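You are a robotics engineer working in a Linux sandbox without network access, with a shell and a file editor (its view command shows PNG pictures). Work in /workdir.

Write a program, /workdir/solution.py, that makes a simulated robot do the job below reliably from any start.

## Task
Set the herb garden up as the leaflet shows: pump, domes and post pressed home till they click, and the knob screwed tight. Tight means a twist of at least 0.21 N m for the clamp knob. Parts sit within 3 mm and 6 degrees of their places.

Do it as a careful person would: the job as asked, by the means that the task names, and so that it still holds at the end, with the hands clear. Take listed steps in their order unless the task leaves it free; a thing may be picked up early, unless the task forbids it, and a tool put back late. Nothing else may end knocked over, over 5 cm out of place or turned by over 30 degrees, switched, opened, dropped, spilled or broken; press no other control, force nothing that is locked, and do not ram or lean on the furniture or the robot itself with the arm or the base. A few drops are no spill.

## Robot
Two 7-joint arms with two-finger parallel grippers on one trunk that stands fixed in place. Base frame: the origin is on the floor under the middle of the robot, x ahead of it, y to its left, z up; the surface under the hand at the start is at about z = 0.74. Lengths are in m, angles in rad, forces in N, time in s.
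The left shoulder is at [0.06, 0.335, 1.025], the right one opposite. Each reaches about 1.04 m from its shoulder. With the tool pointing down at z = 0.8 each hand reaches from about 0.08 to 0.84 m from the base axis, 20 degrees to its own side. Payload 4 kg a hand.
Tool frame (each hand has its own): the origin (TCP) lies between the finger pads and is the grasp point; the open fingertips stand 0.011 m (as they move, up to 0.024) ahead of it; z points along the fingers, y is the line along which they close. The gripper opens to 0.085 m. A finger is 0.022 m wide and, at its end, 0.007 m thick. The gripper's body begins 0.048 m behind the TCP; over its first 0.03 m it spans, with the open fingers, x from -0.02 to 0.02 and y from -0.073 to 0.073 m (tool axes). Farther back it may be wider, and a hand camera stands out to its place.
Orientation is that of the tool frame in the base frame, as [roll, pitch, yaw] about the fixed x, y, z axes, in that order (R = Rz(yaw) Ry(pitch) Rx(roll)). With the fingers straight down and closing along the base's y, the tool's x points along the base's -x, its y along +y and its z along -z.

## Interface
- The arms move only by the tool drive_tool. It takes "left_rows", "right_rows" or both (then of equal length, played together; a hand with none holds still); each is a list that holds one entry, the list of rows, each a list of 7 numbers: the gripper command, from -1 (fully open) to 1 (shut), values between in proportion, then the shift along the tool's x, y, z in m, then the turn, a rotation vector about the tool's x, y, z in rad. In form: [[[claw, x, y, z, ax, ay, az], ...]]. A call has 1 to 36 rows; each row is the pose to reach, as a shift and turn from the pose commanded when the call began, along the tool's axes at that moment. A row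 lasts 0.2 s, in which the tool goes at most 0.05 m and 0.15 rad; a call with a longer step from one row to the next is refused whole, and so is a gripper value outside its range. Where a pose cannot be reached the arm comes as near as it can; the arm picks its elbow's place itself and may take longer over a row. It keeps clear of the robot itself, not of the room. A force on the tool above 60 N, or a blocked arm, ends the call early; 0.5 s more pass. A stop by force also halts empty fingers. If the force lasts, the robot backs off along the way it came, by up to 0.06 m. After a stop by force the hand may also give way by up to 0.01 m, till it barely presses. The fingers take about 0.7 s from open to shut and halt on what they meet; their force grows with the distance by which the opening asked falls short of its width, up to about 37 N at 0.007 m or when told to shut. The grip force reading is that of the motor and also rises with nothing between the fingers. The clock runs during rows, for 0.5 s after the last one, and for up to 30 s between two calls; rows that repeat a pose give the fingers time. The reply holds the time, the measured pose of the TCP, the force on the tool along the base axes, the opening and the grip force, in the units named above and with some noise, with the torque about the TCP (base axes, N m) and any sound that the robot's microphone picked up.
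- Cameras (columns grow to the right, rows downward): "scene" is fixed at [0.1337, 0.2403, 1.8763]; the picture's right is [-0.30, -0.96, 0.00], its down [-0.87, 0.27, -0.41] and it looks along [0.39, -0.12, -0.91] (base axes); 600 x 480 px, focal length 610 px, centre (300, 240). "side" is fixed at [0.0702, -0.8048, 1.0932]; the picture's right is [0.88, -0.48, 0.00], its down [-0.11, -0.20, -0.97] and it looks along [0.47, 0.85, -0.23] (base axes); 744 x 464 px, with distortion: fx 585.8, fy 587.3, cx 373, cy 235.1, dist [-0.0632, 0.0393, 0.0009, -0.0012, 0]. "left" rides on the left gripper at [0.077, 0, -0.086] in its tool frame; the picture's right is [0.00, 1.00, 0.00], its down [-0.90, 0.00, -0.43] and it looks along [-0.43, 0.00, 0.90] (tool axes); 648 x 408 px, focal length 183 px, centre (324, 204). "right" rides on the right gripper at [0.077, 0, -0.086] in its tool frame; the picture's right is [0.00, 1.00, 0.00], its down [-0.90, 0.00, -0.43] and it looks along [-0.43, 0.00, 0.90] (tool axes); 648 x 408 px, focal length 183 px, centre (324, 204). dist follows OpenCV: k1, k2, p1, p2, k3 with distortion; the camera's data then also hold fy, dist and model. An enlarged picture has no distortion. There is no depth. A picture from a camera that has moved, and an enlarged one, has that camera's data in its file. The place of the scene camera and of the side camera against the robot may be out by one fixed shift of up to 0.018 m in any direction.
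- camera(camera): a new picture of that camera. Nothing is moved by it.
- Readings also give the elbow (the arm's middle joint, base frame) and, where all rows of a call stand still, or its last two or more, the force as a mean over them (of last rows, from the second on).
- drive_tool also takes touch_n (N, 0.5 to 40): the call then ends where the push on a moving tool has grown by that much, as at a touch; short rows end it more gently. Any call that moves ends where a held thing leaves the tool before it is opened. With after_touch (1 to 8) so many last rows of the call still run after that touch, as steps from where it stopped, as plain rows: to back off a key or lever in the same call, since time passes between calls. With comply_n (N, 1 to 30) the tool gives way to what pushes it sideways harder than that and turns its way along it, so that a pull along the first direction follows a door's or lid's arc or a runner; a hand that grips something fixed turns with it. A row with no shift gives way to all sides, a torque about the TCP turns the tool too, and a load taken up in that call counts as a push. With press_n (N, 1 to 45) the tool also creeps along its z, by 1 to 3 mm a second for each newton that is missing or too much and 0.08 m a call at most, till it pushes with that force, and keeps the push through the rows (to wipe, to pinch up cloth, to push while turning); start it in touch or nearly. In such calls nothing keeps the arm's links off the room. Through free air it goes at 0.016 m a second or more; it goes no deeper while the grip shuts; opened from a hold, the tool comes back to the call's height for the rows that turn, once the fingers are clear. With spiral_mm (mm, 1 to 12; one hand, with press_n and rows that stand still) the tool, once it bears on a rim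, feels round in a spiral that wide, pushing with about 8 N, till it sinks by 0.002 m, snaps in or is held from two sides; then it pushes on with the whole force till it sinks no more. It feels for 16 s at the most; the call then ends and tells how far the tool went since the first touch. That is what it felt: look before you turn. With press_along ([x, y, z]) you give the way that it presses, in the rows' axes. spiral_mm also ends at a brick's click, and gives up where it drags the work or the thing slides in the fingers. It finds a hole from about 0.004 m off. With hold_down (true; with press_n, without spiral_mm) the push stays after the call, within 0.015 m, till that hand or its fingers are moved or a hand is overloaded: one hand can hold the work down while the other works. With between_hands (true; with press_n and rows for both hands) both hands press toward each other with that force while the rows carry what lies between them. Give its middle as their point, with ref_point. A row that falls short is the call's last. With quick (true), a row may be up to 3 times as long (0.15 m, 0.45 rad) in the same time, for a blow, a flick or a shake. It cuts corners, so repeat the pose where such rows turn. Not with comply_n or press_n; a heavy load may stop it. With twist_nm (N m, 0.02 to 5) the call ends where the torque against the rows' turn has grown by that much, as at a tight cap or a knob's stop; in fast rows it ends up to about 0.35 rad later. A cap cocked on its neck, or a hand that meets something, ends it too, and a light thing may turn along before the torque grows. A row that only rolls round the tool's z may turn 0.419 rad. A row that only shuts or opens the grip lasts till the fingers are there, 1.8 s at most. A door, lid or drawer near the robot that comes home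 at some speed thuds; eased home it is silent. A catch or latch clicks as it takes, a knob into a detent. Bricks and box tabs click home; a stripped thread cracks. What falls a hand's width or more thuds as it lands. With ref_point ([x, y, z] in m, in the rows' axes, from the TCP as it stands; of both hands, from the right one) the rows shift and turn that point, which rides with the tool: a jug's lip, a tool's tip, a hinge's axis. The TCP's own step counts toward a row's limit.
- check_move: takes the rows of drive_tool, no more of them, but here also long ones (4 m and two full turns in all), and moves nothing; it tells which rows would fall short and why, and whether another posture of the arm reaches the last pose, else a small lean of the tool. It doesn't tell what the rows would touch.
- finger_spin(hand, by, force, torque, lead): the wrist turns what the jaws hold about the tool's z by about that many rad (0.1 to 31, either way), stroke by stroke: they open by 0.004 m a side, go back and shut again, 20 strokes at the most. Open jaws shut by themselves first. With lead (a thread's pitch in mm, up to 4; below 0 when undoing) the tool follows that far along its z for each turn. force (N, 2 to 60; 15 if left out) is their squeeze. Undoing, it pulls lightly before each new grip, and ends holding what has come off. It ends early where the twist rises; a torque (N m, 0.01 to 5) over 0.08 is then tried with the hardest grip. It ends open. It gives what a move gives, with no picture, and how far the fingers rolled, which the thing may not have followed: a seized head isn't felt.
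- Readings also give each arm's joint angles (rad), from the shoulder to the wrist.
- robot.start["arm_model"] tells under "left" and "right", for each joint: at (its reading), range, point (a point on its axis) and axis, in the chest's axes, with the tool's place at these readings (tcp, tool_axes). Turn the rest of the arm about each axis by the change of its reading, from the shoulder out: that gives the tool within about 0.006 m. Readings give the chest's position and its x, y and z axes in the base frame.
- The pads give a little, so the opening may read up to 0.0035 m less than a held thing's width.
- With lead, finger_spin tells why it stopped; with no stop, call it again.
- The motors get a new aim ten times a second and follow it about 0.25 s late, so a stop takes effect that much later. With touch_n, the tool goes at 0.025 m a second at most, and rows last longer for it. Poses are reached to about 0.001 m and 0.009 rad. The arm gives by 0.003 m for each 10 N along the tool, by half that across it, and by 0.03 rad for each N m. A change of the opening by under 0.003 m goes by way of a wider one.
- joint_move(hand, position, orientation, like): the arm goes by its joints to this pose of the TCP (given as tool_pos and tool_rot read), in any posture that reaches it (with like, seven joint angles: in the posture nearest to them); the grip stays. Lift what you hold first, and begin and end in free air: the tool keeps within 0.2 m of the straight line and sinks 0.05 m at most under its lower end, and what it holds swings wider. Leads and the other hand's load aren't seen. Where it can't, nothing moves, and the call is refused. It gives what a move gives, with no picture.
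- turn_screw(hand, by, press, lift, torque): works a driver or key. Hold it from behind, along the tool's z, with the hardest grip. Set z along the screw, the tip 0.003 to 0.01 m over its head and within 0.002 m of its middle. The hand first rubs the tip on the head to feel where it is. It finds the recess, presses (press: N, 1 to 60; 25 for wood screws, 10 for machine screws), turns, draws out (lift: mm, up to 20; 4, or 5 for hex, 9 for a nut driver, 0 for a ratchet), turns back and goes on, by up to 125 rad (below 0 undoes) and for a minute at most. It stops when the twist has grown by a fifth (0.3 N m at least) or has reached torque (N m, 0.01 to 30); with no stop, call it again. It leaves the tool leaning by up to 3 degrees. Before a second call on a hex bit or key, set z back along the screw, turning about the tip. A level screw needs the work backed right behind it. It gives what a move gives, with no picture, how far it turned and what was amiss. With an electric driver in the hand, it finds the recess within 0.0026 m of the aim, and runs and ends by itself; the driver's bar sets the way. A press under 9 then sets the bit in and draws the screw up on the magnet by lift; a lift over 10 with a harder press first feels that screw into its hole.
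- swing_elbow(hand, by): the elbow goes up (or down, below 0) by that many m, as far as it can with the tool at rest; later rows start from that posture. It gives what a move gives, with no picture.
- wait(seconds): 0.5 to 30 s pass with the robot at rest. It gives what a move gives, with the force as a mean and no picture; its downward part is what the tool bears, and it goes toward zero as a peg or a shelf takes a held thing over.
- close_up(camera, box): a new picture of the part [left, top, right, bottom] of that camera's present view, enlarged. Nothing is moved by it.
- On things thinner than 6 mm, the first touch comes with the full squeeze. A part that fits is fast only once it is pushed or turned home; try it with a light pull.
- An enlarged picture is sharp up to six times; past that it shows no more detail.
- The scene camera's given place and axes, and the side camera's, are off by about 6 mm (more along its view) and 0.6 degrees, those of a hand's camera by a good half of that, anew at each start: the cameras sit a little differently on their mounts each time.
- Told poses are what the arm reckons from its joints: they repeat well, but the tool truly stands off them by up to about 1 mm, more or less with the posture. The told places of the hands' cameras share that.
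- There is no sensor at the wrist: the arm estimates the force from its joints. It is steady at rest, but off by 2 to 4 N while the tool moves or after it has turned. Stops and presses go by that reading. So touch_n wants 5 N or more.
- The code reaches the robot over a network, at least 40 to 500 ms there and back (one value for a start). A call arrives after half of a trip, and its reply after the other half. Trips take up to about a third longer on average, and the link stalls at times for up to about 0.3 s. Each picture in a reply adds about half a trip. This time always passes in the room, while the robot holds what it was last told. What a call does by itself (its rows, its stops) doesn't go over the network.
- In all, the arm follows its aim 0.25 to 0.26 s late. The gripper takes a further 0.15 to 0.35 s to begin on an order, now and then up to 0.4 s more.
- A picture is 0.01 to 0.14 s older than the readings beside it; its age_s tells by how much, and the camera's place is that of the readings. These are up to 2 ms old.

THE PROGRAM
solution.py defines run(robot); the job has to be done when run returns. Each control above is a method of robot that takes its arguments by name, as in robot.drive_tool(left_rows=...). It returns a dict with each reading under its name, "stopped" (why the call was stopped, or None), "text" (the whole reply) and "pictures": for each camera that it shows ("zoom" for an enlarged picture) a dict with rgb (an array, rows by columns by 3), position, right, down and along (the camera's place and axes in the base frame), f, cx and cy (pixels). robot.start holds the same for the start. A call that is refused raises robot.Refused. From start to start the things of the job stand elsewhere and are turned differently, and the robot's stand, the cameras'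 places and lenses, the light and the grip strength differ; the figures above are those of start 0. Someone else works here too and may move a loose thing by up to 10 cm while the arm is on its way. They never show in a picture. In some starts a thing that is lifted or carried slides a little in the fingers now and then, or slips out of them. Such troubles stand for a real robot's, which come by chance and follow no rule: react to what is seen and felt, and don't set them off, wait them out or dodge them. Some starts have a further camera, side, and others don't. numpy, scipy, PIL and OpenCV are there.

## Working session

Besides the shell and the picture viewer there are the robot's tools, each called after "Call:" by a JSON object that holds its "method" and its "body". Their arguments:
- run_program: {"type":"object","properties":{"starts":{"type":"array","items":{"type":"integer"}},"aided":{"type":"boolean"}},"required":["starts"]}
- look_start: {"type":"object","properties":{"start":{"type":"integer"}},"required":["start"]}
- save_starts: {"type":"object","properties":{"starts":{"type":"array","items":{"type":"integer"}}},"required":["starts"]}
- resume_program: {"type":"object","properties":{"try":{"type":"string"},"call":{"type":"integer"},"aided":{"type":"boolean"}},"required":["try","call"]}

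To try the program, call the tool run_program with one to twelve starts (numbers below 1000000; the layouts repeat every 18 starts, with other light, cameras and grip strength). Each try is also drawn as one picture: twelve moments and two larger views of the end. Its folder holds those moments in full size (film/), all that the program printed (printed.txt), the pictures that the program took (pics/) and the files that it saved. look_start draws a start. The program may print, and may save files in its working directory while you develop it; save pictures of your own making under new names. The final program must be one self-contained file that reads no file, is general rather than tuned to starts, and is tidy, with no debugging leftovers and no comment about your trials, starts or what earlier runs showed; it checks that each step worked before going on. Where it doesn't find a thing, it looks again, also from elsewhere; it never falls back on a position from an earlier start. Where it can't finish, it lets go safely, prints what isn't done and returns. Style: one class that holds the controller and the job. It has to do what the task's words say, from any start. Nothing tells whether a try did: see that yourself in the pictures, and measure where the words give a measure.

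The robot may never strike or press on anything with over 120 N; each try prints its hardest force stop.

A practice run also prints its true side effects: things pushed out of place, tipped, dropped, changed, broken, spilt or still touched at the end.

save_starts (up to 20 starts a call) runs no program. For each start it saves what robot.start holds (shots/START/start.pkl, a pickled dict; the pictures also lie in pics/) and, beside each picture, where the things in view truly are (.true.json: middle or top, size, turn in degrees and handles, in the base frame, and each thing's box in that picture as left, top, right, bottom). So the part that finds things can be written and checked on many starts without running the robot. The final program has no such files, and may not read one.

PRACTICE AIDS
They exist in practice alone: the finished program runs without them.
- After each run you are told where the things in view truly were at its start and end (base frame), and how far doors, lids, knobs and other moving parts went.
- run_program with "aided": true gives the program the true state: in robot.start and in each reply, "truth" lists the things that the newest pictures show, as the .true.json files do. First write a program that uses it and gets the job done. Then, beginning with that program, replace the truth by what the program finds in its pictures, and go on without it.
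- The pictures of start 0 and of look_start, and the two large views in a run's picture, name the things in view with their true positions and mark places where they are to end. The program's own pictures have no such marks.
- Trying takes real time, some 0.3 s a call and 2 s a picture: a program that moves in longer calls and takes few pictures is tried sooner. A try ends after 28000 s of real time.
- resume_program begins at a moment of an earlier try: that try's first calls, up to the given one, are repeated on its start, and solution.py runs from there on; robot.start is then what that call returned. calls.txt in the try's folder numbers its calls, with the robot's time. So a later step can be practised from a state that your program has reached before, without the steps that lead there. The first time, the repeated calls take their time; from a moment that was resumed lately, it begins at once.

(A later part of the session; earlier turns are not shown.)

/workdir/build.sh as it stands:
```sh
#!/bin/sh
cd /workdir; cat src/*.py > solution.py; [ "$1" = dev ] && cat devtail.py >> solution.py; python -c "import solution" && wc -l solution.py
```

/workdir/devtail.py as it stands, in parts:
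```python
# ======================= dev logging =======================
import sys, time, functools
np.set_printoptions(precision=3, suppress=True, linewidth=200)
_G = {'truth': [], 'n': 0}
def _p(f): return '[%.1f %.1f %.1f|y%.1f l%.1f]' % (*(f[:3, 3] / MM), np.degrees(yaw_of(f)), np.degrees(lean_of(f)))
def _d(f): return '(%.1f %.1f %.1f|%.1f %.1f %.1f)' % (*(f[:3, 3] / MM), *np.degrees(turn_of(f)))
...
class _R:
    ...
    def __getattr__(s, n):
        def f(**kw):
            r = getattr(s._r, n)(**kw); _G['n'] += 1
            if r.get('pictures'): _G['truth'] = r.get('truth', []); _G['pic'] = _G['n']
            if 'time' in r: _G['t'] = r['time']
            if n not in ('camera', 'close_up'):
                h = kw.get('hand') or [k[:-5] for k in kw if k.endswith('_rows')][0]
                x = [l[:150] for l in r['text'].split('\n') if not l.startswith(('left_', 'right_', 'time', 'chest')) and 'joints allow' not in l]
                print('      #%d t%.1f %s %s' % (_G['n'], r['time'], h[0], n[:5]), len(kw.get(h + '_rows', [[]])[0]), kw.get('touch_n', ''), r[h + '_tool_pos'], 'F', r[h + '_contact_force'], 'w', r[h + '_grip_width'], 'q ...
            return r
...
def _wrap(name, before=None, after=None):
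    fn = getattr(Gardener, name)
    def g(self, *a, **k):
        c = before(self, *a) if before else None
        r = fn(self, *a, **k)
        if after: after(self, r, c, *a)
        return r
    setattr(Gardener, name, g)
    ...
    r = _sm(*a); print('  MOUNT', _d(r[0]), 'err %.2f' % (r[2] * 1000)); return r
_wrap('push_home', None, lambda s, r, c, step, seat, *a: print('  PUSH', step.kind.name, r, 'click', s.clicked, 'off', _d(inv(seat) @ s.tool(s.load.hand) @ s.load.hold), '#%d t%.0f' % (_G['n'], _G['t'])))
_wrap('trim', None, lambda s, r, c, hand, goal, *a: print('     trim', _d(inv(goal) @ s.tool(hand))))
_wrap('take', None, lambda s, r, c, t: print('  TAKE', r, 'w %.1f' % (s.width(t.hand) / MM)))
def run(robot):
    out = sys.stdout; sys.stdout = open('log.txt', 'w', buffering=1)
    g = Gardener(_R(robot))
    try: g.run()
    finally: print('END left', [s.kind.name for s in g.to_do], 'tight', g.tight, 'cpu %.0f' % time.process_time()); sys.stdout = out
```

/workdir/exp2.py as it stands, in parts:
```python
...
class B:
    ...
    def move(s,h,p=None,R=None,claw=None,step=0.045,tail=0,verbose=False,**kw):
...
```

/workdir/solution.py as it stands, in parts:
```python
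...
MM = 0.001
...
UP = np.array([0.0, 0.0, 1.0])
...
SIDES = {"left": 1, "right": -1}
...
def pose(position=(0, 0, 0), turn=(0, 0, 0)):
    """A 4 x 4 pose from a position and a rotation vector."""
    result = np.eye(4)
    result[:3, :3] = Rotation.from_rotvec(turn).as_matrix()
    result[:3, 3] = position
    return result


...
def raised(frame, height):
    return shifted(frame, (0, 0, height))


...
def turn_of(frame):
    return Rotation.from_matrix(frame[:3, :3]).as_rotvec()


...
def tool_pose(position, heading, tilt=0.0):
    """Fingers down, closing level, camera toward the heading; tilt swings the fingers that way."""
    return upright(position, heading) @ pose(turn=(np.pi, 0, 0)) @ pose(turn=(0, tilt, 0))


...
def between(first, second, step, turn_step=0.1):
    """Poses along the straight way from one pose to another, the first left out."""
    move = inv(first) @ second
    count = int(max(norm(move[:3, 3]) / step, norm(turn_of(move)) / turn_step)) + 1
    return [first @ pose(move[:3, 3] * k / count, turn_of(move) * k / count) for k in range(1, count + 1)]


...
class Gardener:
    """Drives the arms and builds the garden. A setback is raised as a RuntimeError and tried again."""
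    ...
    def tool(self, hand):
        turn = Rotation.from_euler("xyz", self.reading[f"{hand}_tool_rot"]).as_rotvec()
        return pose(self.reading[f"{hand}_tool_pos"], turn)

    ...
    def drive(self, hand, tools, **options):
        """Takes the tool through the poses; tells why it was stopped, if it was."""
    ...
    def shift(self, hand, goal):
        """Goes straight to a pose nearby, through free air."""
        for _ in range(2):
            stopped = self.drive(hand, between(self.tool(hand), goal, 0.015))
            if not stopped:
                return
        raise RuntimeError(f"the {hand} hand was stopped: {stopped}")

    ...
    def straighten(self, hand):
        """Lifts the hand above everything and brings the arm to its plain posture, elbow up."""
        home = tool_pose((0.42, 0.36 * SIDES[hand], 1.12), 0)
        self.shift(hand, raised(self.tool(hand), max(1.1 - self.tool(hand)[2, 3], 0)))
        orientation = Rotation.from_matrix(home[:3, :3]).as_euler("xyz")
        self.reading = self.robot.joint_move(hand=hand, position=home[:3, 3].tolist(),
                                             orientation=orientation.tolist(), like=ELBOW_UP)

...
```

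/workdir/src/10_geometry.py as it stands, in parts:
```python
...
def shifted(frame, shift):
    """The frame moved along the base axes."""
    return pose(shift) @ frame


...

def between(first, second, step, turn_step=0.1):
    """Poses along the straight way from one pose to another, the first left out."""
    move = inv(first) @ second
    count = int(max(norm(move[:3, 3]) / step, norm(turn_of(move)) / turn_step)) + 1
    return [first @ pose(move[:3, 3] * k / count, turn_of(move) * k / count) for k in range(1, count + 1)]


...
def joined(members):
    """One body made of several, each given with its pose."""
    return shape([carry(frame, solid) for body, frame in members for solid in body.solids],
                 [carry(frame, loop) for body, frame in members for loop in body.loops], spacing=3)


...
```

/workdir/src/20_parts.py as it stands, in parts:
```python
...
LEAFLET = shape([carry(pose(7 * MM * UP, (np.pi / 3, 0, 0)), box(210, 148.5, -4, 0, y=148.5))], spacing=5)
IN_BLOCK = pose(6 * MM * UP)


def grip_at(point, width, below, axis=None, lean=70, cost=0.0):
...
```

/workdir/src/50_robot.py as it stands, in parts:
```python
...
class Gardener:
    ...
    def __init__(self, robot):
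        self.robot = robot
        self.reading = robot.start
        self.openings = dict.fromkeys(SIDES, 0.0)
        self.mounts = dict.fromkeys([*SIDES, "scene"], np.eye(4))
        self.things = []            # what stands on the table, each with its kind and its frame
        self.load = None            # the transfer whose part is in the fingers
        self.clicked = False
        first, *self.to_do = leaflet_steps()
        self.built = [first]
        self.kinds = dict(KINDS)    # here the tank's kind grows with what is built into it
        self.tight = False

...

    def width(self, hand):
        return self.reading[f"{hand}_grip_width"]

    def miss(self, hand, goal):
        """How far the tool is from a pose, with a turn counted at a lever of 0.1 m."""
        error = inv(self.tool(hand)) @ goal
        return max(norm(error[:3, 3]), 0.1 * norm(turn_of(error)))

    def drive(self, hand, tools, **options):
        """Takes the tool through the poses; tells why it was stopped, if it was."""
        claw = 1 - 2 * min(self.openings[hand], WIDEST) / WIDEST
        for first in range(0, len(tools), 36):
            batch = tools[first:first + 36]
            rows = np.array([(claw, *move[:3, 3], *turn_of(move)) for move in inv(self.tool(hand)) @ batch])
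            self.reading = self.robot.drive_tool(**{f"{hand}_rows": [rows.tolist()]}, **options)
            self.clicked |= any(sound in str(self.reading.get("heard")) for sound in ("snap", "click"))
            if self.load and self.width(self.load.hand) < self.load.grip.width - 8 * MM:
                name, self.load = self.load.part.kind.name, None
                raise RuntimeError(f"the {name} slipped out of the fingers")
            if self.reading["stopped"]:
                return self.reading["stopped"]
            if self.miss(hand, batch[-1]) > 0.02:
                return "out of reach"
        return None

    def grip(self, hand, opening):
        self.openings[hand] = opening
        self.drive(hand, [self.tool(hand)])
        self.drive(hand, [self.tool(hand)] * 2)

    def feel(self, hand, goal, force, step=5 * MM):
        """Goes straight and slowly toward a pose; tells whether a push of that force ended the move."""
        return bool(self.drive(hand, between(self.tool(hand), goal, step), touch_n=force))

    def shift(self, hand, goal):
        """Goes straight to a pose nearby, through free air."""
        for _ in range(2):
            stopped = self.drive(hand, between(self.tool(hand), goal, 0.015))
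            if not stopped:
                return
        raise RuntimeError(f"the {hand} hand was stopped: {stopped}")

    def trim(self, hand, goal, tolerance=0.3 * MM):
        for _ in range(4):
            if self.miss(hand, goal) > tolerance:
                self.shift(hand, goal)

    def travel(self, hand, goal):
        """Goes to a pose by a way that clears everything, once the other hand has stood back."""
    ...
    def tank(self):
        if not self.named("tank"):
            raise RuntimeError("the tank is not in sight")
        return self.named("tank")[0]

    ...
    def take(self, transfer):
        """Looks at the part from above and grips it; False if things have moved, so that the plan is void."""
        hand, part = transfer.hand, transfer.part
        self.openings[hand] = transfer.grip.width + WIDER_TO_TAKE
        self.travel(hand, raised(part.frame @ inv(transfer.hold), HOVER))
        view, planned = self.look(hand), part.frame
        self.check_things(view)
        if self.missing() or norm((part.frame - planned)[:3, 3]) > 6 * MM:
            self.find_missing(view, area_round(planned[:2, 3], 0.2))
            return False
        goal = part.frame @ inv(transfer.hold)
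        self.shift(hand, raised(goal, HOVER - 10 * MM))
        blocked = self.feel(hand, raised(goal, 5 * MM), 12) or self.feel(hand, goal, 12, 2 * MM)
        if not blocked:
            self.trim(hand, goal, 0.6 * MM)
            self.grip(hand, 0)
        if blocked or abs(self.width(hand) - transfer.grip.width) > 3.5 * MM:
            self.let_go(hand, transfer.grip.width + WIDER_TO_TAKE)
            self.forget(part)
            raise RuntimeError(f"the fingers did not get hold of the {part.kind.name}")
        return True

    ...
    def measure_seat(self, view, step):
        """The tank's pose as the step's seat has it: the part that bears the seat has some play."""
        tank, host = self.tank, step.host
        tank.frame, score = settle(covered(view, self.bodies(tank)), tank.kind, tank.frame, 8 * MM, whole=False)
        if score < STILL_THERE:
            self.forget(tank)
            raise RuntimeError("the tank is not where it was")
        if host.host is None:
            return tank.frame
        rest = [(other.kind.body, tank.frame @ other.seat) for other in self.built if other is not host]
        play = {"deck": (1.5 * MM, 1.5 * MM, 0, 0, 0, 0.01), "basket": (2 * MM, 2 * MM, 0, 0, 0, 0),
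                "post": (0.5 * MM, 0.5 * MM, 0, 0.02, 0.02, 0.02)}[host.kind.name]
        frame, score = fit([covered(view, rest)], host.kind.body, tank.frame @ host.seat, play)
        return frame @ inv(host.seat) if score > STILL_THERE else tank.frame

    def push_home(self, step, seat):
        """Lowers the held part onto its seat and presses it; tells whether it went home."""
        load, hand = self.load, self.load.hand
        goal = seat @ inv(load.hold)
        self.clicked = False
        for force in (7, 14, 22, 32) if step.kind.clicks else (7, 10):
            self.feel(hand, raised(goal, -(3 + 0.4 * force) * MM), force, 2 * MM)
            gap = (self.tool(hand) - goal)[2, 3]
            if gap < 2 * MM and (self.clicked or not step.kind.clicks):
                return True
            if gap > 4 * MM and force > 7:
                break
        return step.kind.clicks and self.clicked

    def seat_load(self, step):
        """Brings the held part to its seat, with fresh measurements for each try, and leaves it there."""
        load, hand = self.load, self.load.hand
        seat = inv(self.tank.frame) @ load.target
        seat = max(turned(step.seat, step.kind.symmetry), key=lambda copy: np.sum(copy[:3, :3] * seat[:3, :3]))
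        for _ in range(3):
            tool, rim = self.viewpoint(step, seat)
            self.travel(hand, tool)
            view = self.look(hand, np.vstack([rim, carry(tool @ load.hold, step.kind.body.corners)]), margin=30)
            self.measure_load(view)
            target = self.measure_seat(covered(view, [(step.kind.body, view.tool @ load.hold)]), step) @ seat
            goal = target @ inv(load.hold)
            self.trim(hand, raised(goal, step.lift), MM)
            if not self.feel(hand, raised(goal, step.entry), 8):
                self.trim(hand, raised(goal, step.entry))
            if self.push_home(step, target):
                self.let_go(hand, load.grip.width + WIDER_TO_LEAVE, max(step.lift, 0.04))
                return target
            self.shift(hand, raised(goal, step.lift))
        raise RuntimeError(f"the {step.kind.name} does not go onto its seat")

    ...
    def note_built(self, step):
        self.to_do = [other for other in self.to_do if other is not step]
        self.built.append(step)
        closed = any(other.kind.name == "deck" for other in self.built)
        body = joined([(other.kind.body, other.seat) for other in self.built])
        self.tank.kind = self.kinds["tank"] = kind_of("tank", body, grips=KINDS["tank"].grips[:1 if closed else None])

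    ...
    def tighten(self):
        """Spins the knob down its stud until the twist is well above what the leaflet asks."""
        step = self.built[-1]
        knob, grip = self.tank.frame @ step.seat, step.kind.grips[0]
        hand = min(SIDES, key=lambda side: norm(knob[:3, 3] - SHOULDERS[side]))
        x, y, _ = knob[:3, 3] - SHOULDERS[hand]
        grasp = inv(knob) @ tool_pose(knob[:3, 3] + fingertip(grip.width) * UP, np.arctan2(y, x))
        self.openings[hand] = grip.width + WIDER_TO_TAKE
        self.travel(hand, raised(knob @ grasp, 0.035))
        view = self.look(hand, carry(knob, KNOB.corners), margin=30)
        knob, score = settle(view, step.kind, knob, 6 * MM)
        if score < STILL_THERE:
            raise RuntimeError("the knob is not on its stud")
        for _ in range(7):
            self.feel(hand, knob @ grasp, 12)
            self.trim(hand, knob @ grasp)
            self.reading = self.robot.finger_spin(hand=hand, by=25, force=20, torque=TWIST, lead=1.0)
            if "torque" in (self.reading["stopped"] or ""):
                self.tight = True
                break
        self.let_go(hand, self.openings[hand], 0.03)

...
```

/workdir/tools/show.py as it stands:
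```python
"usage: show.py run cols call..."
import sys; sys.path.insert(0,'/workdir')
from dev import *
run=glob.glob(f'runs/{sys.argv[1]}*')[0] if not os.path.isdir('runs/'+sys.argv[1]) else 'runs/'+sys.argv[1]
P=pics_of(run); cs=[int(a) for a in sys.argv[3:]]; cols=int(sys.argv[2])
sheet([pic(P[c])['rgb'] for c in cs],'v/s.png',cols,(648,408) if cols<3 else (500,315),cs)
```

Call:
{"method": "run_program", "body": {"starts": [4], "aided": true}}

```text
start 4: the program ran to its end; ended at 208 s after 124 calls; force stops 0; side effects: none; picture: runs/014_start4/film.png
truly, at the start (base frame, m): herb garden tank middle [0.721, 0.081, 0.78], turned -83.0 degrees; planting deck middle [0.494, 0.424, 0.746], turned 83.0 degrees; net basket middle [0.571, -0.081, 0.765], turned 51.0 degrees; basil seed plug middle [0.721, -0.219, 0.769], turned -113.0 degrees; net basket middle [0.4, -0.235, 0.765], turned -59.0 degrees; basil seed plug middle [0.485, -0.266, 0.769], turned -157.0 degrees; net basket middle [0.772, -0.346, 0.765], turned -14.0 degrees; basil seed plug middle [0.913, -0.213, 0.769], turned 77.0 degrees; grow light hood middle [0.695, 0.447, 0.75], turned -109.0 degrees; water pump middle [0.526, 0.118, 0.755], turned 94.0 degrees; grow dome middle [0.444, 0.128, 0.76], turned 174.0 degrees; grow dome middle [0.466, -0.121, 0.76], turned -38.0 degrees; grow dome middle [0.782, -0.106, 0.76], turned -39.0 degrees; lamp post middle [0.802, 0.273, 0.847], turned -96.0 degrees; clamp knob middle [0.535, 0.215, 0.75], turned 137.0 degrees
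truly, at the end (base frame, m): herb garden tank middle [0.721, 0.081, 0.78], turned -83.0 degrees; planting deck middle [0.494, 0.424, 0.746], turned 83.0 degrees; net basket middle [0.571, -0.081, 0.765], turned 51.0 degrees; basil seed plug middle [0.721, -0.219, 0.769], turned -113.0 degrees; net basket middle [0.4, -0.235, 0.765], turned -59.0 degrees; basil seed plug middle [0.485, -0.266, 0.769], turned -157.0 degrees; net basket middle [0.772, -0.346, 0.765], turned -14.0 degrees; basil seed plug middle [0.913, -0.213, 0.769], turned 77.0 degrees; grow light hood middle [0.695, 0.447, 0.75], turned -109.0 degrees; water pump middle [0.526, 0.118, 0.755], turned 94.0 degrees; grow dome middle [0.444, 0.128, 0.76], turned 174.0 degrees; grow dome middle [0.466, -0.121, 0.76], turned -38.0 degrees; grow dome middle [0.782, -0.106, 0.76], turned -39.0 degrees; lamp post middle [0.802, 0.273, 0.847], turned -96.0 degrees; clamp knob middle [0.535, 0.215, 0.75], turned 137.0 degrees; packing block middle [0.802, 0.273, 0.757], turned -96.0 degrees
```

```bash
cd /workdir; cat runs/014_start4/log.txt
```

```text
step 0.002 xy [0.8  0.68 0.5  0.69 0.67] z [0.47 0.38 0.53 0.44 0.29] rot [0.34 0.36 0.3  0.29 0.38]
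[[ 0.26 -0.66  0.4  -0.03 -0.03 -0.13]
 [ 0.26  0.34  0.1  -0.05  0.08  0.39]
 [ 0.36 -0.56 -0.2  -0.05  0.08 -0.18]
 [ 0.06  0.34  0.6  -0.04  0.03 -0.18]
 [-0.14  0.44  0.   -0.05  0.08  0.39]]
step 0.0035 xy [0.83 0.78 0.53 0.51 0.69] z [0.12 0.32 0.48 0.48 0.45] rot [0.41 0.36 0.27 0.37 0.34]
[[-1.01 -0.4   0.2  -0.19 -0.18 -0.01]
 [ 1.09 -0.2  -0.3   0.32 -0.03 -0.12]
 [-0.91  0.5  -0.3   0.02  0.24  0.33]
 [-0.01 -0.5   0.5  -0.1   0.11 -0.21]
 [ 0.49  0.8  -0.1  -0.1   0.11  0.3 ]]
step 0.005 xy [0.65 0.66 0.61 0.61 0.59] z [0.6  0.56 0.57 0.5  0.47] rot [0.34 0.29 0.34 0.39 0.33]
[[ 0.06  0.3  -0.1  -0.39 -0.08 -0.09]
 [ 0.36  0.3  -0.4   0.14  0.13 -0.02]
 [-0.34  0.   -0.5   0.14  0.13 -0.14]
 [-0.54 -0.1   0.6   0.17  0.08  0.38]
 [ 0.86  0.4  -0.1  -0.3  -0.04 -0.09]]
```

```bash
cd /workdir && cat src/*.py > solution.py && cat >> solution.py <<'EOF'

def run(robot):
    import sys
    sys.stdout = open('log.txt', 'w', buffering=1)
    np.set_printoptions(precision=2, suppress=True, linewidth=200)
    g = Gardener(robot); h = 'left'
    g.straighten(h); g.straighten('right')
    def err(goal):
        t = g.tool(h); return np.r_[(t - goal)[:3, 3] / MM, np.degrees(turn_of(t @ inv(goal)))]
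    for size in (0.025, 0.05):
      for closed in (0, 1):
        rng = np.random.default_rng(0); E = []
        for k in range(5):
            goal = tool_pose((0.5 + 0.12 * rng.random(), 0.05 + 0.2 * rng.random(), 0.98), rng.normal() * 0.3, 0.1 + 0.4 * rng.random())
            g.shift(h, goal); e = [err(goal)]
            for _ in range(3):
                g.drive(h, [raised(goal, size / 8) @ pose(turn=(0, 0, size)), goal]); e.append(err(goal))
            for z, step in ((-6, 2), (-30, 5)):
                new = raised(goal, z * MM); T = between(goal, new, step * MM)
                g.drive(h, T if closed else [g.tool(h) @ inv(goal) @ t for t in T], touch_n=8); goal = new; e.append(err(goal))
            E.append(e)
        E = np.array(E)
        print('size', size, closed, 'xy', np.sqrt((E[..., :2] ** 2).sum(-1).mean(0)), 'z', np.sqrt((E[..., 2] ** 2).mean(0)), 'rot', np.sqrt((E[..., 3:] ** 2).sum(-1).mean(0)))
      print(E[0])
EOF
```

```text
(no output)
```

Call:
{"method": "resume_program", "body": {"try": "014_start4", "call": 1}}

```text
start 4: the program ran to its end; ended at 190 s after 124 calls; force stops 0; side effects: none; picture: runs/015_start4/film.png
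truly, at the start (base frame, m): herb garden tank middle [0.721, 0.081, 0.78], turned -83.0 degrees; planting deck middle [0.494, 0.424, 0.746], turned 83.0 degrees; net basket middle [0.571, -0.081, 0.765], turned 51.0 degrees; basil seed plug middle [0.721, -0.219, 0.769], turned -113.0 degrees; net basket middle [0.4, -0.235, 0.765], turned -59.0 degrees; basil seed plug middle [0.485, -0.266, 0.769], turned -157.0 degrees; net basket middle [0.772, -0.346, 0.765], turned -14.0 degrees; basil seed plug middle [0.913, -0.213, 0.769], turned 77.0 degrees; grow light hood middle [0.695, 0.447, 0.75], turned -109.0 degrees; water pump middle [0.526, 0.118, 0.755], turned 94.0 degrees; grow dome middle [0.444, 0.128, 0.76], turned 174.0 degrees; grow dome middle [0.466, -0.121, 0.76], turned -38.0 degrees; grow dome middle [0.782, -0.106, 0.76], turned -39.0 degrees; lamp post middle [0.802, 0.273, 0.847], turned -96.0 degrees; clamp knob middle [0.535, 0.215, 0.75], turned 137.0 degrees
truly, at the end (base frame, m): herb garden tank middle [0.721, 0.081, 0.78], turned -83.0 degrees; planting deck middle [0.494, 0.424, 0.746], turned 83.0 degrees; net basket middle [0.571, -0.081, 0.765], turned 51.0 degrees; basil seed plug middle [0.721, -0.219, 0.769], turned -113.0 degrees; net basket middle [0.4, -0.235, 0.765], turned -59.0 degrees; basil seed plug middle [0.485, -0.266, 0.769], turned -157.0 degrees; net basket middle [0.772, -0.346, 0.765], turned -14.0 degrees; basil seed plug middle [0.913, -0.213, 0.769], turned 77.0 degrees; grow light hood middle [0.695, 0.447, 0.75], turned -109.0 degrees; water pump middle [0.526, 0.118, 0.755], turned 94.0 degrees; grow dome middle [0.444, 0.128, 0.76], turned 174.0 degrees; grow dome middle [0.466, -0.121, 0.76],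 turned -38.0 degrees; grow dome middle [0.782, -0.106, 0.76], turned -39.0 degrees; lamp post middle [0.802, 0.273, 0.847], turned -96.0 degrees; clamp knob middle [0.535, 0.215, 0.75], turned 137.0 degrees; packing block middle [0.802, 0.273, 0.757], turned -96.0 degrees
```

```bash
cd /workdir; cat runs/015*/log.txt
```

```text
size 0.025 0 xy [0.65 0.55 0.51 0.76 0.6  0.77] z [0.4  0.34 0.48 0.52 0.57 0.51] rot [0.27 0.35 0.33 0.32 0.32 0.33]
size 0.025 1 xy [0.83 0.81 0.74 0.64 0.57 0.37] z [0.51 0.38 0.36 0.45 0.46 0.48] rot [0.38 0.3  0.26 0.24 0.24 0.33]
[[-0.54 -0.06  0.1  -0.12 -0.45 -0.2 ]
 [ 0.06 -0.36 -0.3   0.22  0.25 -0.15]
 [-0.34  0.24  0.2  -0.13  0.19  0.27]
 [ 0.16  0.24  0.3  -0.05 -0.21  0.1 ]
 [-0.64  0.14 -0.4   0.07 -0.18  0.11]
 [ 0.26 -0.26 -0.4  -0.09  0.31  0.1 ]]
size 0.05 0 xy [0.9  0.79 0.58 0.61 0.42 0.61] z [0.48 0.7  0.34 0.31 0.46 0.43] rot [0.34 0.33 0.3  0.27 0.29 0.26]
size 0.05 1 xy [0.68 0.75 0.72 0.64 0.77 0.39] z [0.49 0.27 0.56 0.48 0.43 0.44] rot [0.36 0.36 0.33 0.33 0.34 0.3 ]
[[-0.44  0.24  0.   -0.06  0.2  -0.12]
 [ 0.56  0.34  0.4  -0.07 -0.1  -0.02]
 [-0.24  0.24  0.9   0.06 -0.19  0.22]
 [-0.44 -0.36 -0.6  -0.11  0.07 -0.25]
 [ 0.76 -0.36 -0.3  -0.11  0.07 -0.25]
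 [-0.54  0.24 -0.4   0.    0.1   0.28]]
```

```bash
cd /workdir && cat runs/*/log.txt runs/*/printed.txt 2>/dev/null | grep -o '[a-z][^][]*commanded[^][]*' | sed 's/[0-9.]\+/N/g' | cut -c1-420 | sort | uniq -c | sort -rn | head -12; cat runs/*/log.txt runs/*/printed.txt 2>/dev/null | grep -o '[a-z][^][]*\(out of reach\|joints allow\)[^][]*' | sed 's/[0-9.]\+/N/g' | cut -c1-420 | sort | uniq -c | sort -rn | head -5
```

```text
     19 stopped in row N (left hand): the force on the tool changed by as much as was asked; the commanded pose now lies on the row's line, as far along as th
      7 stopped in row N (right hand): the force on the tool changed by as much as was asked; the commanded pose now lies on the row's line, as far along as the tool got"
      6 stopped in row N (left hand): the force on the tool changed by as much as was asked; the commanded pose now lies on the row's line, as far along as the tool got"
      5 stopped in row N (left hand): the torque grew by the amount asked; the commanded pose is now the measured one'
      5 stopped in row N (left hand): the force on the tool changed by as much as was asked; the commanded pose now lies on the row's line, as far along as t
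      2 stopped in row N (right hand): the force on the tool changed by as much as was asked; the commanded pose now lies on the row's line, as far along as 
      1 stops so far: N, the hardest at N N', 'stopped in row N (left hand): the held thing left the tool; the commanded pose is now the measured one'
      1 stops so far: N, the hardest at N N', 'stopped in row N (left hand): the force on the tool passed its limit at N N (the readings are from after the stop); the commanded pose is now the measured one'
      1 stopped in row N (right hand): the held thing left the tool; the commanded pose is now the measured one'
      1 stopped in row N (left hand): the held thing left the tool; the commanded pose is now the measured one'
      1 heard: snap', "stopped in row N (right hand): the force on the tool changed by as much as was asked; the commanded pose now lies on the row's line, as far along as the tool got"
      1 heard: snap stopped in row N (left hand): the force on the tool changed by as much as was asked; the commanded pose now lies on the row's line, as far along as th
     18 left joints allow a turn about the tool's z of: 
     12 right joints allow a turn about the tool's z of: 
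      5 left hand out of reach, approached as far as the arm can: row N (row N: joint N at its end (N is at the shoulder); short by N m and N rad)', "left joints allow a turn about the tool's z of: 
      3 left hand out of reach, approached as far as the arm can: row N (row N: joint N at its end (N is at the shoulder); short by N m and N rad)'
      1 untimeError: the left hand was stopped: out of reach
```

```bash
cd /workdir
python - <<'EOF'
import re
p='src/50_robot.py'; s=open(p).read()
def rep(a,b,n=1):
    global s
    assert s.count(a)>=1,a
    s=s.replace(a,b) if n==0 else s.replace(a,b,n)
rep('''        self.mounts = dict.fromkeys([*SIDES, "scene"], np.eye(4))
''','''        self.slack = dict.fromkeys(SIDES, np.eye(4))        # from each tool to the pose that it was told
        self.mounts = dict.fromkeys([*SIDES, "scene"], np.eye(4))
        self.calibrated = False
''')
rep('''    def width(self, hand):''','''    def aim(self, hand):
        return self.tool(hand) @ self.slack[hand]

    def width(self, hand):''')
rep('''for move in inv(self.tool(hand)) @ batch])
            self.reading = self.robot.drive_tool(**{f"{hand}_rows": [rows.tolist()]}, **options)
''','''for move in inv(self.aim(hand)) @ batch])
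            self.reading = self.robot.drive_tool(**{f"{hand}_rows": [rows.round(6).tolist()]}, **options)
            arrived = self.miss(hand, batch[-1]) < 2 * MM
            self.slack[hand] = part_way(inv(self.tool(hand)) @ batch[-1], 0.7 if arrived else 0)
''')
rep('''        self.drive(hand, [self.tool(hand)])
        self.drive(hand, [self.tool(hand)] * 2)''','''        self.drive(hand, [self.aim(hand)])
        self.drive(hand, [self.aim(hand)] * 2)''')
rep('between(self.tool(hand), goal, step), touch_n','between(self.aim(hand), goal, step), touch_n')
rep('between(self.tool(hand), goal, 0.015)','between(self.aim(hand), goal, 0.015)')
rep('''    def trim(self, hand, goal, tolerance=0.3 * MM):
        for _ in range(4):
            if self.miss(hand, goal) > tolerance:
                self.shift(hand, goal)

''','')
rep('''            self.trim(hand, goal, 0.6 * MM)
''','')
a=s.index('    def push_home'); b=s.index('    def seat_load')
s=s[:a]+'''    def push_home(self, step, goal):
        """Lowers the held part, feels round if it catches on a rim, and presses it; True once it is home."""
        def caught():
            return (self.tool(hand) - goal)[2, 3] > min(step.entry / 3, 6 * MM)

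        hand, self.clicked = self.load.hand, False
        if not self.feel(hand, raised(goal, step.entry), 8):
            self.feel(hand, raised(goal, -6 * MM), 7, 2 * MM)
        for _ in range(2):
            if caught() and not self.clicked:
                down = -self.aim(hand)[2, :3]
                self.drive(hand, [self.aim(hand)] * 2, press_n=9, spiral_mm=4, press_along=down.tolist())
        for force in (14, 22, 30):
            if step.kind.clicks and not self.clicked and not caught():
                self.feel(hand, raised(self.tool(hand), -(6 + 0.4 * force) * MM), force, 2 * MM)
        return self.clicked if step.kind.clicks else not caught()

'''+s[b:]
rep('''            self.trim(hand, raised(goal, step.lift), MM)
            if not self.feel(hand, raised(goal, step.entry), 8):
                self.trim(hand, raised(goal, step.entry))
            if self.push_home(step, target):''','''            self.shift(hand, raised(goal, step.lift))
            if self.push_home(step, goal):''')
rep('''            self.trim(hand, knob @ grasp)
''','')
rep('''        if host.host is None:
            return tank.frame''','''        if host.host is None or step.kind.name == "knob":
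            return tank.frame''')
rep('''        body = joined([(other.kind.body, other.seat) for other in self.built])''','''        body = joined([(other.kind.body, other.seat @ HANGING if other.kind.name == "hood" else other.seat) for other in self.built])''')
open(p,'w').write(s)

p='src/10_geometry.py'; s=open(p).read()
rep('''def between(first''','''def part_way(move, share):
    return pose(move[:3, 3] * share, turn_of(move) * share)


def between(first''')
rep('first @ pose(move[:3, 3] * k / count, turn_of(move) * k / count) for','first @ part_way(move, k / count) for')
open(p,'w').write(s)
p='src/20_parts.py'; s=open(p).read()
rep('''IN_BLOCK = pose(6 * MM * UP)
''','''IN_BLOCK = pose(6 * MM * UP)
HANGING = pose((0, 0.6 * MM, -3 * MM), (0.052, 0, 0))      # the hood on the post, until the knob is tight
''')
open(p,'w').write(s)

p='devtail.py'; s=open(p).read()
rep("""_wrap('trim', None, lambda s, r, c, hand, goal, *a: print('     trim', _d(inv(goal) @ s.tool(hand))))
""","")
rep("""lambda s, r, c, step, seat, *a: print('  PUSH', step.kind.name, r, 'click', s.clicked, 'off', _d(inv(seat) @""","""lambda s, r, c, step, goal, *a: print('  PUSH', step.kind.name, r, 'click', s.clicked, 'off', _d(inv(goal @ s.load.hold) @""")
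rep("""_G['pic'] = _G['n']
""","""_G['pic'] = _G['n']; g = _G['g']; _G['pics'][_G['n']] = dict(truth=_G['truth'], camera=kw['camera'], mounts=dict(g.mounts), things=[(t.kind.name, t.frame) for t in g.things], widths={h: g.width(h) for h in SIDES}, hold=g.load and g.load.hold, built=[(b.kind.name, b.seat) for b in g.built])
""")
rep("_G = {'truth': [], 'n': 0}","_G = {'truth': [], 'n': 0, 'pics': {}}")
rep("import sys, time, functools","import sys, time, functools, pickle")
rep("kw.get('touch_n', '')","kw.get('touch_n', 'SPIRAL' if 'spiral_mm' in kw else '')")
rep("x = [l[:150] for l","x = [l.replace('the force on the tool changed by as much as was asked', 'TOUCH').split('; the commanded')[0][:250] for l")
rep("""    g = Gardener(_R(robot))
""","""    g = _G['g'] = Gardener(_R(robot))
""")
rep("finally: print(","finally: pickle.dump(_G['pics'], open('dev.pkl', 'wb')); print(")
open(p,'w').write(s)
EOF
./build.sh dev; cat >> solution.py <<'EOF'
_ms = Gardener.measure_seat; _rng = np.random.default_rng(1)
def _off(self, view, step):
    a = _rng.uniform(0, 6.3); o = 2.2 * MM * np.array([np.cos(a), np.sin(a), 0]); print('  OFFSET', o / MM); return shifted(_ms(self, view, step), o)
Gardener.measure_seat = _off
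EOF
```

```text
1356 solution.py
```

Call:
{"method": "run_program", "body": {"starts": [0,2], "aided": true}}

```text
start 0: the program ran to its end; ended at 904 s after 333 calls; force stops 0; side effects: none; picture: runs/016_start0/film.png
truly, at the start (base frame, m): herb garden tank middle [0.664, 0.054, 0.78], turned -110.0 degrees; planting deck middle [0.439, 0.265, 0.746], turned -105.0 degrees; net basket middle [0.426, -0.295, 0.765], turned 106.0 degrees; basil seed plug middle [0.716, -0.123, 0.769], turned -72.0 degrees; net basket middle [0.499, -0.051, 0.765], turned -159.0 degrees; basil seed plug middle [0.661, -0.217, 0.769], turned 20.0 degrees; net basket middle [0.393, -0.089, 0.765], turned 159.0 degrees; basil seed plug middle [0.744, -0.195, 0.769], turned -84.0 degrees; grow light hood middle [0.79, 0.466, 0.75], turned 12.0 degrees; water pump middle [0.622, 0.377, 0.755], turned 40.0 degrees; grow dome middle [0.563, -0.15, 0.76], turned 59.0 degrees; grow dome middle [0.448, 0.039, 0.76], turned 65.0 degrees; grow dome middle [0.875, -0.186, 0.76], turned 180.0 degrees; lamp post middle [0.705, 0.262, 0.847], turned -91.0 degrees; clamp knob middle [0.798, -0.122, 0.75], turned -91.0 degrees; packing block middle [0.705, 0.262, 0.757], turned -91.0 degrees
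truly, at the end (base frame, m): herb garden tank middle [0.578, 0.072, 0.78], turned -111.0 degrees; planting deck middle [0.56, 0.078, 0.814], turned -111.0 degrees; net basket middle [0.533, 0.008, 0.809], turned 102.0 degrees; basil seed plug middle [0.587, 0.148, 0.817], turned -49.0 degrees; net basket middle [0.586, 0.148, 0.809], turned 150.0 degrees; basil seed plug middle [0.532, 0.008, 0.817], turned 11.0 degrees; net basket middle [0.56, 0.079, 0.809], turned -173.0 degrees; basil seed plug middle [0.559, 0.08, 0.817], turned -61.0 degrees; grow light hood middle [0.59, 0.069, 0.965], turned -113.0 degrees; water pump middle [0.574, 0.114, 0.763], turned 69.0 degrees; grow dome middle [0.56, 0.079, 0.843], turned 67.0 degrees; grow dome middle [0.586, 0.148, 0.843], turned 74.0 degrees; grow dome middle [0.533, 0.008, 0.843], turned 128.0 degrees; lamp post middle [0.623, 0.055, 0.887], turned -111.0 degrees; clamp knob middle [0.623, 0.055, 0.985], turned -116.0 degrees

start 2: the program ran to its end; ended at 290 s after 127 calls; force stops 0; side effects: none; picture: runs/016_start2/film.png
truly, at the start (base frame, m): herb garden tank middle [0.715, 0.24, 0.78], turned -92.0 degrees; planting deck middle [0.476, 0.422, 0.746], turned 94.0 degrees; net basket middle [0.705, -0.244, 0.765], turned 32.0 degrees; basil seed plug middle [0.512, 0.203, 0.769], turned 106.0 degrees; net basket middle [0.494, 0.106, 0.765], turned 159.0 degrees; basil seed plug middle [0.82, -0.022, 0.769], turned -59.0 degrees; net basket middle [0.521, -0.254, 0.765], turned -136.0 degrees; basil seed plug middle [0.481, -0.016, 0.769], turned 90.0 degrees; grow light hood middle [0.744, 0.538, 0.75], turned -84.0 degrees; water pump middle [0.593, 0.151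, 0.755], turned 39.0 degrees; grow dome middle [0.671, -0.066, 0.76], turned -173.0 degrees; grow dome middle [0.694, 0.052, 0.76], turned 10.0 degrees; grow dome middle [0.733, -0.155, 0.76], turned 15.0 degrees; lamp post middle [0.88, 0.441, 0.847], turned -58.0 degrees; clamp knob middle [0.834, 0.222, 0.75], turned -34.0 degrees
truly, at the end (base frame, m): herb garden tank middle [0.716, 0.241, 0.78], turned -93.0 degrees; planting deck middle [0.698, 0.241, 0.814], turned 86.0 degrees; net basket middle [0.705, -0.244, 0.765], turned 32.0 degrees; basil seed plug middle [0.512, 0.203, 0.769], turned 106.0 degrees; net basket middle [0.494, 0.106, 0.765], turned 159.0 degrees; basil seed plug middle [0.82, -0.022, 0.769], turned -59.0 degrees; net basket middle [0.525, -0.252, 0.765], turned -142.0 degrees; basil seed plug middle [0.481, -0.016, 0.769], turned 90.0 degrees; grow light hood middle [0.744, 0.538, 0.75], turned -84.0 degrees; water pump middle [0.7, 0.279, 0.763], turned 86.0 degrees; grow dome middle [0.671, -0.066, 0.76], turned -173.0 degrees; grow dome middle [0.694, 0.052, 0.76], turned 10.0 degrees; grow dome middle [0.733, -0.155, 0.76], turned 15.0 degrees; lamp post middle [0.88, 0.441, 0.847], turned -58.0 degrees; clamp knob middle [0.834, 0.222, 0.75], turned -34.0 degrees
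```

```bash
cd /workdir; for r in runs/016*; do grep -h 'SPIRAL\|PUSH\|Setback\|END\|finge' $r/log.txt | sed -e 's/ q \[[^]]*\]//' | cut -c1-250; done
```

```text
   fit shut_fingers pic 18 0.86 (-1.0 -1.7 -0.6|0.3 -0.1 -0.1) 
   fit shut_fingers pic 26 0.81 (-2.4 4.1 5.4|-0.3 -0.3 0.9) 
      #46 t125.2 l drive 2 SPIRAL [0.6611, 0.0953, 0.779] F [0.3, -1.9, 0.3] w 0.0319 the left tool went since the first touch: [0.0016, 0.0008, -0.0058] heard: snap stopped in row 2 (left hand): it sank and bears again, or is held from two sides
  PUSH pump True click True off (1.1 -1.5 -0.2|0.1 -0.1 -0.1) #46 t125
      #64 t166.7 l drive 2 SPIRAL [0.6688, 0.0924, 0.8459] F [3.8, 7.3, 3.7] w 0.0348 the left tool went since the first touch: [0.0044, -0.0019, -0.0017]
      #65 t183.4 l drive 2 SPIRAL [0.6734, 0.0897, 0.8457] F [2.3, 1.5, 4.2] w 0.0348 the left tool went since the first touch: [0.0049, -0.0026, -0.0002]
  PUSH deck False click False off (-0.9 -9.8 12.2|-0.4 -0.6 -2.3) #65 t183
      #72 t202.3 l drive 2 SPIRAL [0.6587, 0.0944, 0.8359] F [0.0, 0.8, 0.4] w 0.0348 the left tool went since the first touch: [-0.0038, -0.0019, -0.012] stopped in row 2 (left hand): it sank and bears again, or is held from two sides
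  PUSH deck True click False off (-3.4 2.4 -0.1|0.2 0.1 0.1) #72 t202
  PUSH basket True click False off (0.1 0.3 0.3|0.2 0.0 -0.1) #90 t240
  PUSH basket True click False off (-0.1 0.0 -0.1|0.1 -0.1 0.0) #108 t280
  PUSH basket True click False off (0.8 -0.3 -0.4|-0.1 -0.1 -0.1) #125 t309
  PUSH plug True click False off (0.1 0.0 0.8|0.2 0.0 0.1) #143 t347
  PUSH plug True click False off (0.6 -0.1 0.5|0.2 0.1 0.2) #160 t377
  PUSH plug True click False off (0.9 -0.4 -0.0|-0.1 -0.2 -0.2) #177 t405
      #195 t442.1 r drive 2 SPIRAL [0.6092, -0.0056, 0.8509] F [0.9, -0.8, 1.9] w 0.0499 the right tool went since the first touch: [-0.0049, 0.0039, -0.0115] stopped in row 2 (right hand): it sank and bears again, or is held from two sides
  PUSH dome True click True off (-4.7 -0.7 -3.6|-0.2 -0.5 -0.0) #197 t446
      #217 t496.2 l drive 2 SPIRAL [0.6427, 0.0648, 0.8515] F [-0.2, -0.9, 1.1] w 0.0508 the left tool went since the first touch: [-0.0007, 0.0038, -0.0121] heard: snap stopped in row 2 (left hand): it sank and bears again, or is held from two sides
  PUSH dome True click True off (0.5 3.3 -1.8|0.5 0.2 -0.9) #217 t496
  PUSH dome True click True off (0.7 -1.1 -2.6|0.2 -0.1 -0.1) #235 t524
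  PUSH post True click True off (0.6 -0.5 -0.9|0.1 -0.3 0.1) #265 t574
Setback: the hood slipped out of the fingers
      #296 t633.6 l drive 2 SPIRAL [0.5738, 0.11, 0.9907] F [2.3, -0.4, 2.5] w 0.0439 the left tool went since the first touch: [-0.0036, 0.0039, -0.0235] stopped in row 2 (left hand): it sank and bears again, or is held from two sides
      #297 t644.6 l drive 2 SPIRAL [0.5711, 0.1143, 0.9706] F [1.5, -1.2, 0.4] w 0.0439 the left tool went since the first touch: [-0.0028, 0.0042, -0.0196] stopped in row 2 (left hand): it sank and bears again, or is held from two sides
  PUSH hood True click False off (-2.0 -2.0 -6.7|16.0 -8.5 -1.2) #297 t645
      #316 t689.3 r drive 2 SPIRAL [0.6135, 0.0556, 1.0094] F [0.1, -0.2, -0.4] w 0.0304 the right tool went since the first touch: [-0.0017, -0.0011, -0.007] stopped in row 2 (right hand): it sank and bears again, or is held from two sides
  PUSH knob True click False off (-1.0 -1.8 -2.9|0.0 -1.1 0.8) #316 t689
      #325 t772.9 l finge 0  [0.6216, 0.0552, 1.0025] F [-2.8, 0.4, 7.2] w 0.0444 fingers rolled: 15.533 strokes: 6
      #327 t844.8 l finge 0  [0.623, 0.0547, 1.0028] F [-0.4, -1.3, -1.6] w 0.0451 fingers rolled: 15.533 strokes: 6
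      #329 t894.1 l finge 0  [0.6227, 0.0549, 1.0036] F [3.5, -0.1, -5.2] w 0.0456 fingers rolled: 6.789 strokes: 5 stopped: the twist at the wrist rose to the torque asked for
END left [] tight True cpu 55
   fit shut_fingers pic 18 0.85 (-6.8 1.0 2.7|0.2 -0.1 -0.6) 
   fit shut_fingers pic 26 0.83 (-4.0 2.0 1.6|-0.1 -0.1 0.7) 
Setback: the fingers did not get hold of the pump
Setback: the pump slipped out of the fingers
      #80 t192.4 l drive 2 SPIRAL [0.699, 0.2783, 0.7799] F [0.0, -1.4, 0.3] w 0.0319 the left tool went since the first touch: [0.001, -0.0004, -0.0059] heard: snap stopped in row 2 (left hand): it sank and bears again, or is held from two sides
  PUSH pump True click True off (-0.6 -1.2 0.5|0.1 0.2 -0.0) #80 t192
Setback: the deck slipped out of the fingers
      #113 t260.4 l drive 2 SPIRAL [0.6962, 0.2039, 0.8328] F [1.0, 1.0, 1.9] w 0.0349 the left tool went since the first touch: [-0.0034, 0.0004, -0.0117] stopped in row 2 (left hand): it sank and bears again, or is held from two sides
  PUSH deck True click False off (0.2 2.1 -0.2|1.3 1.0 -1.6) #113 t260
Setback: the basket slipped out of the fingers
END left ['basket', 'basket', 'basket', 'plug', 'plug', 'plug', 'dome', 'dome', 'dome', 'post', 'hood', 'knob'] tight False cpu 39
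```

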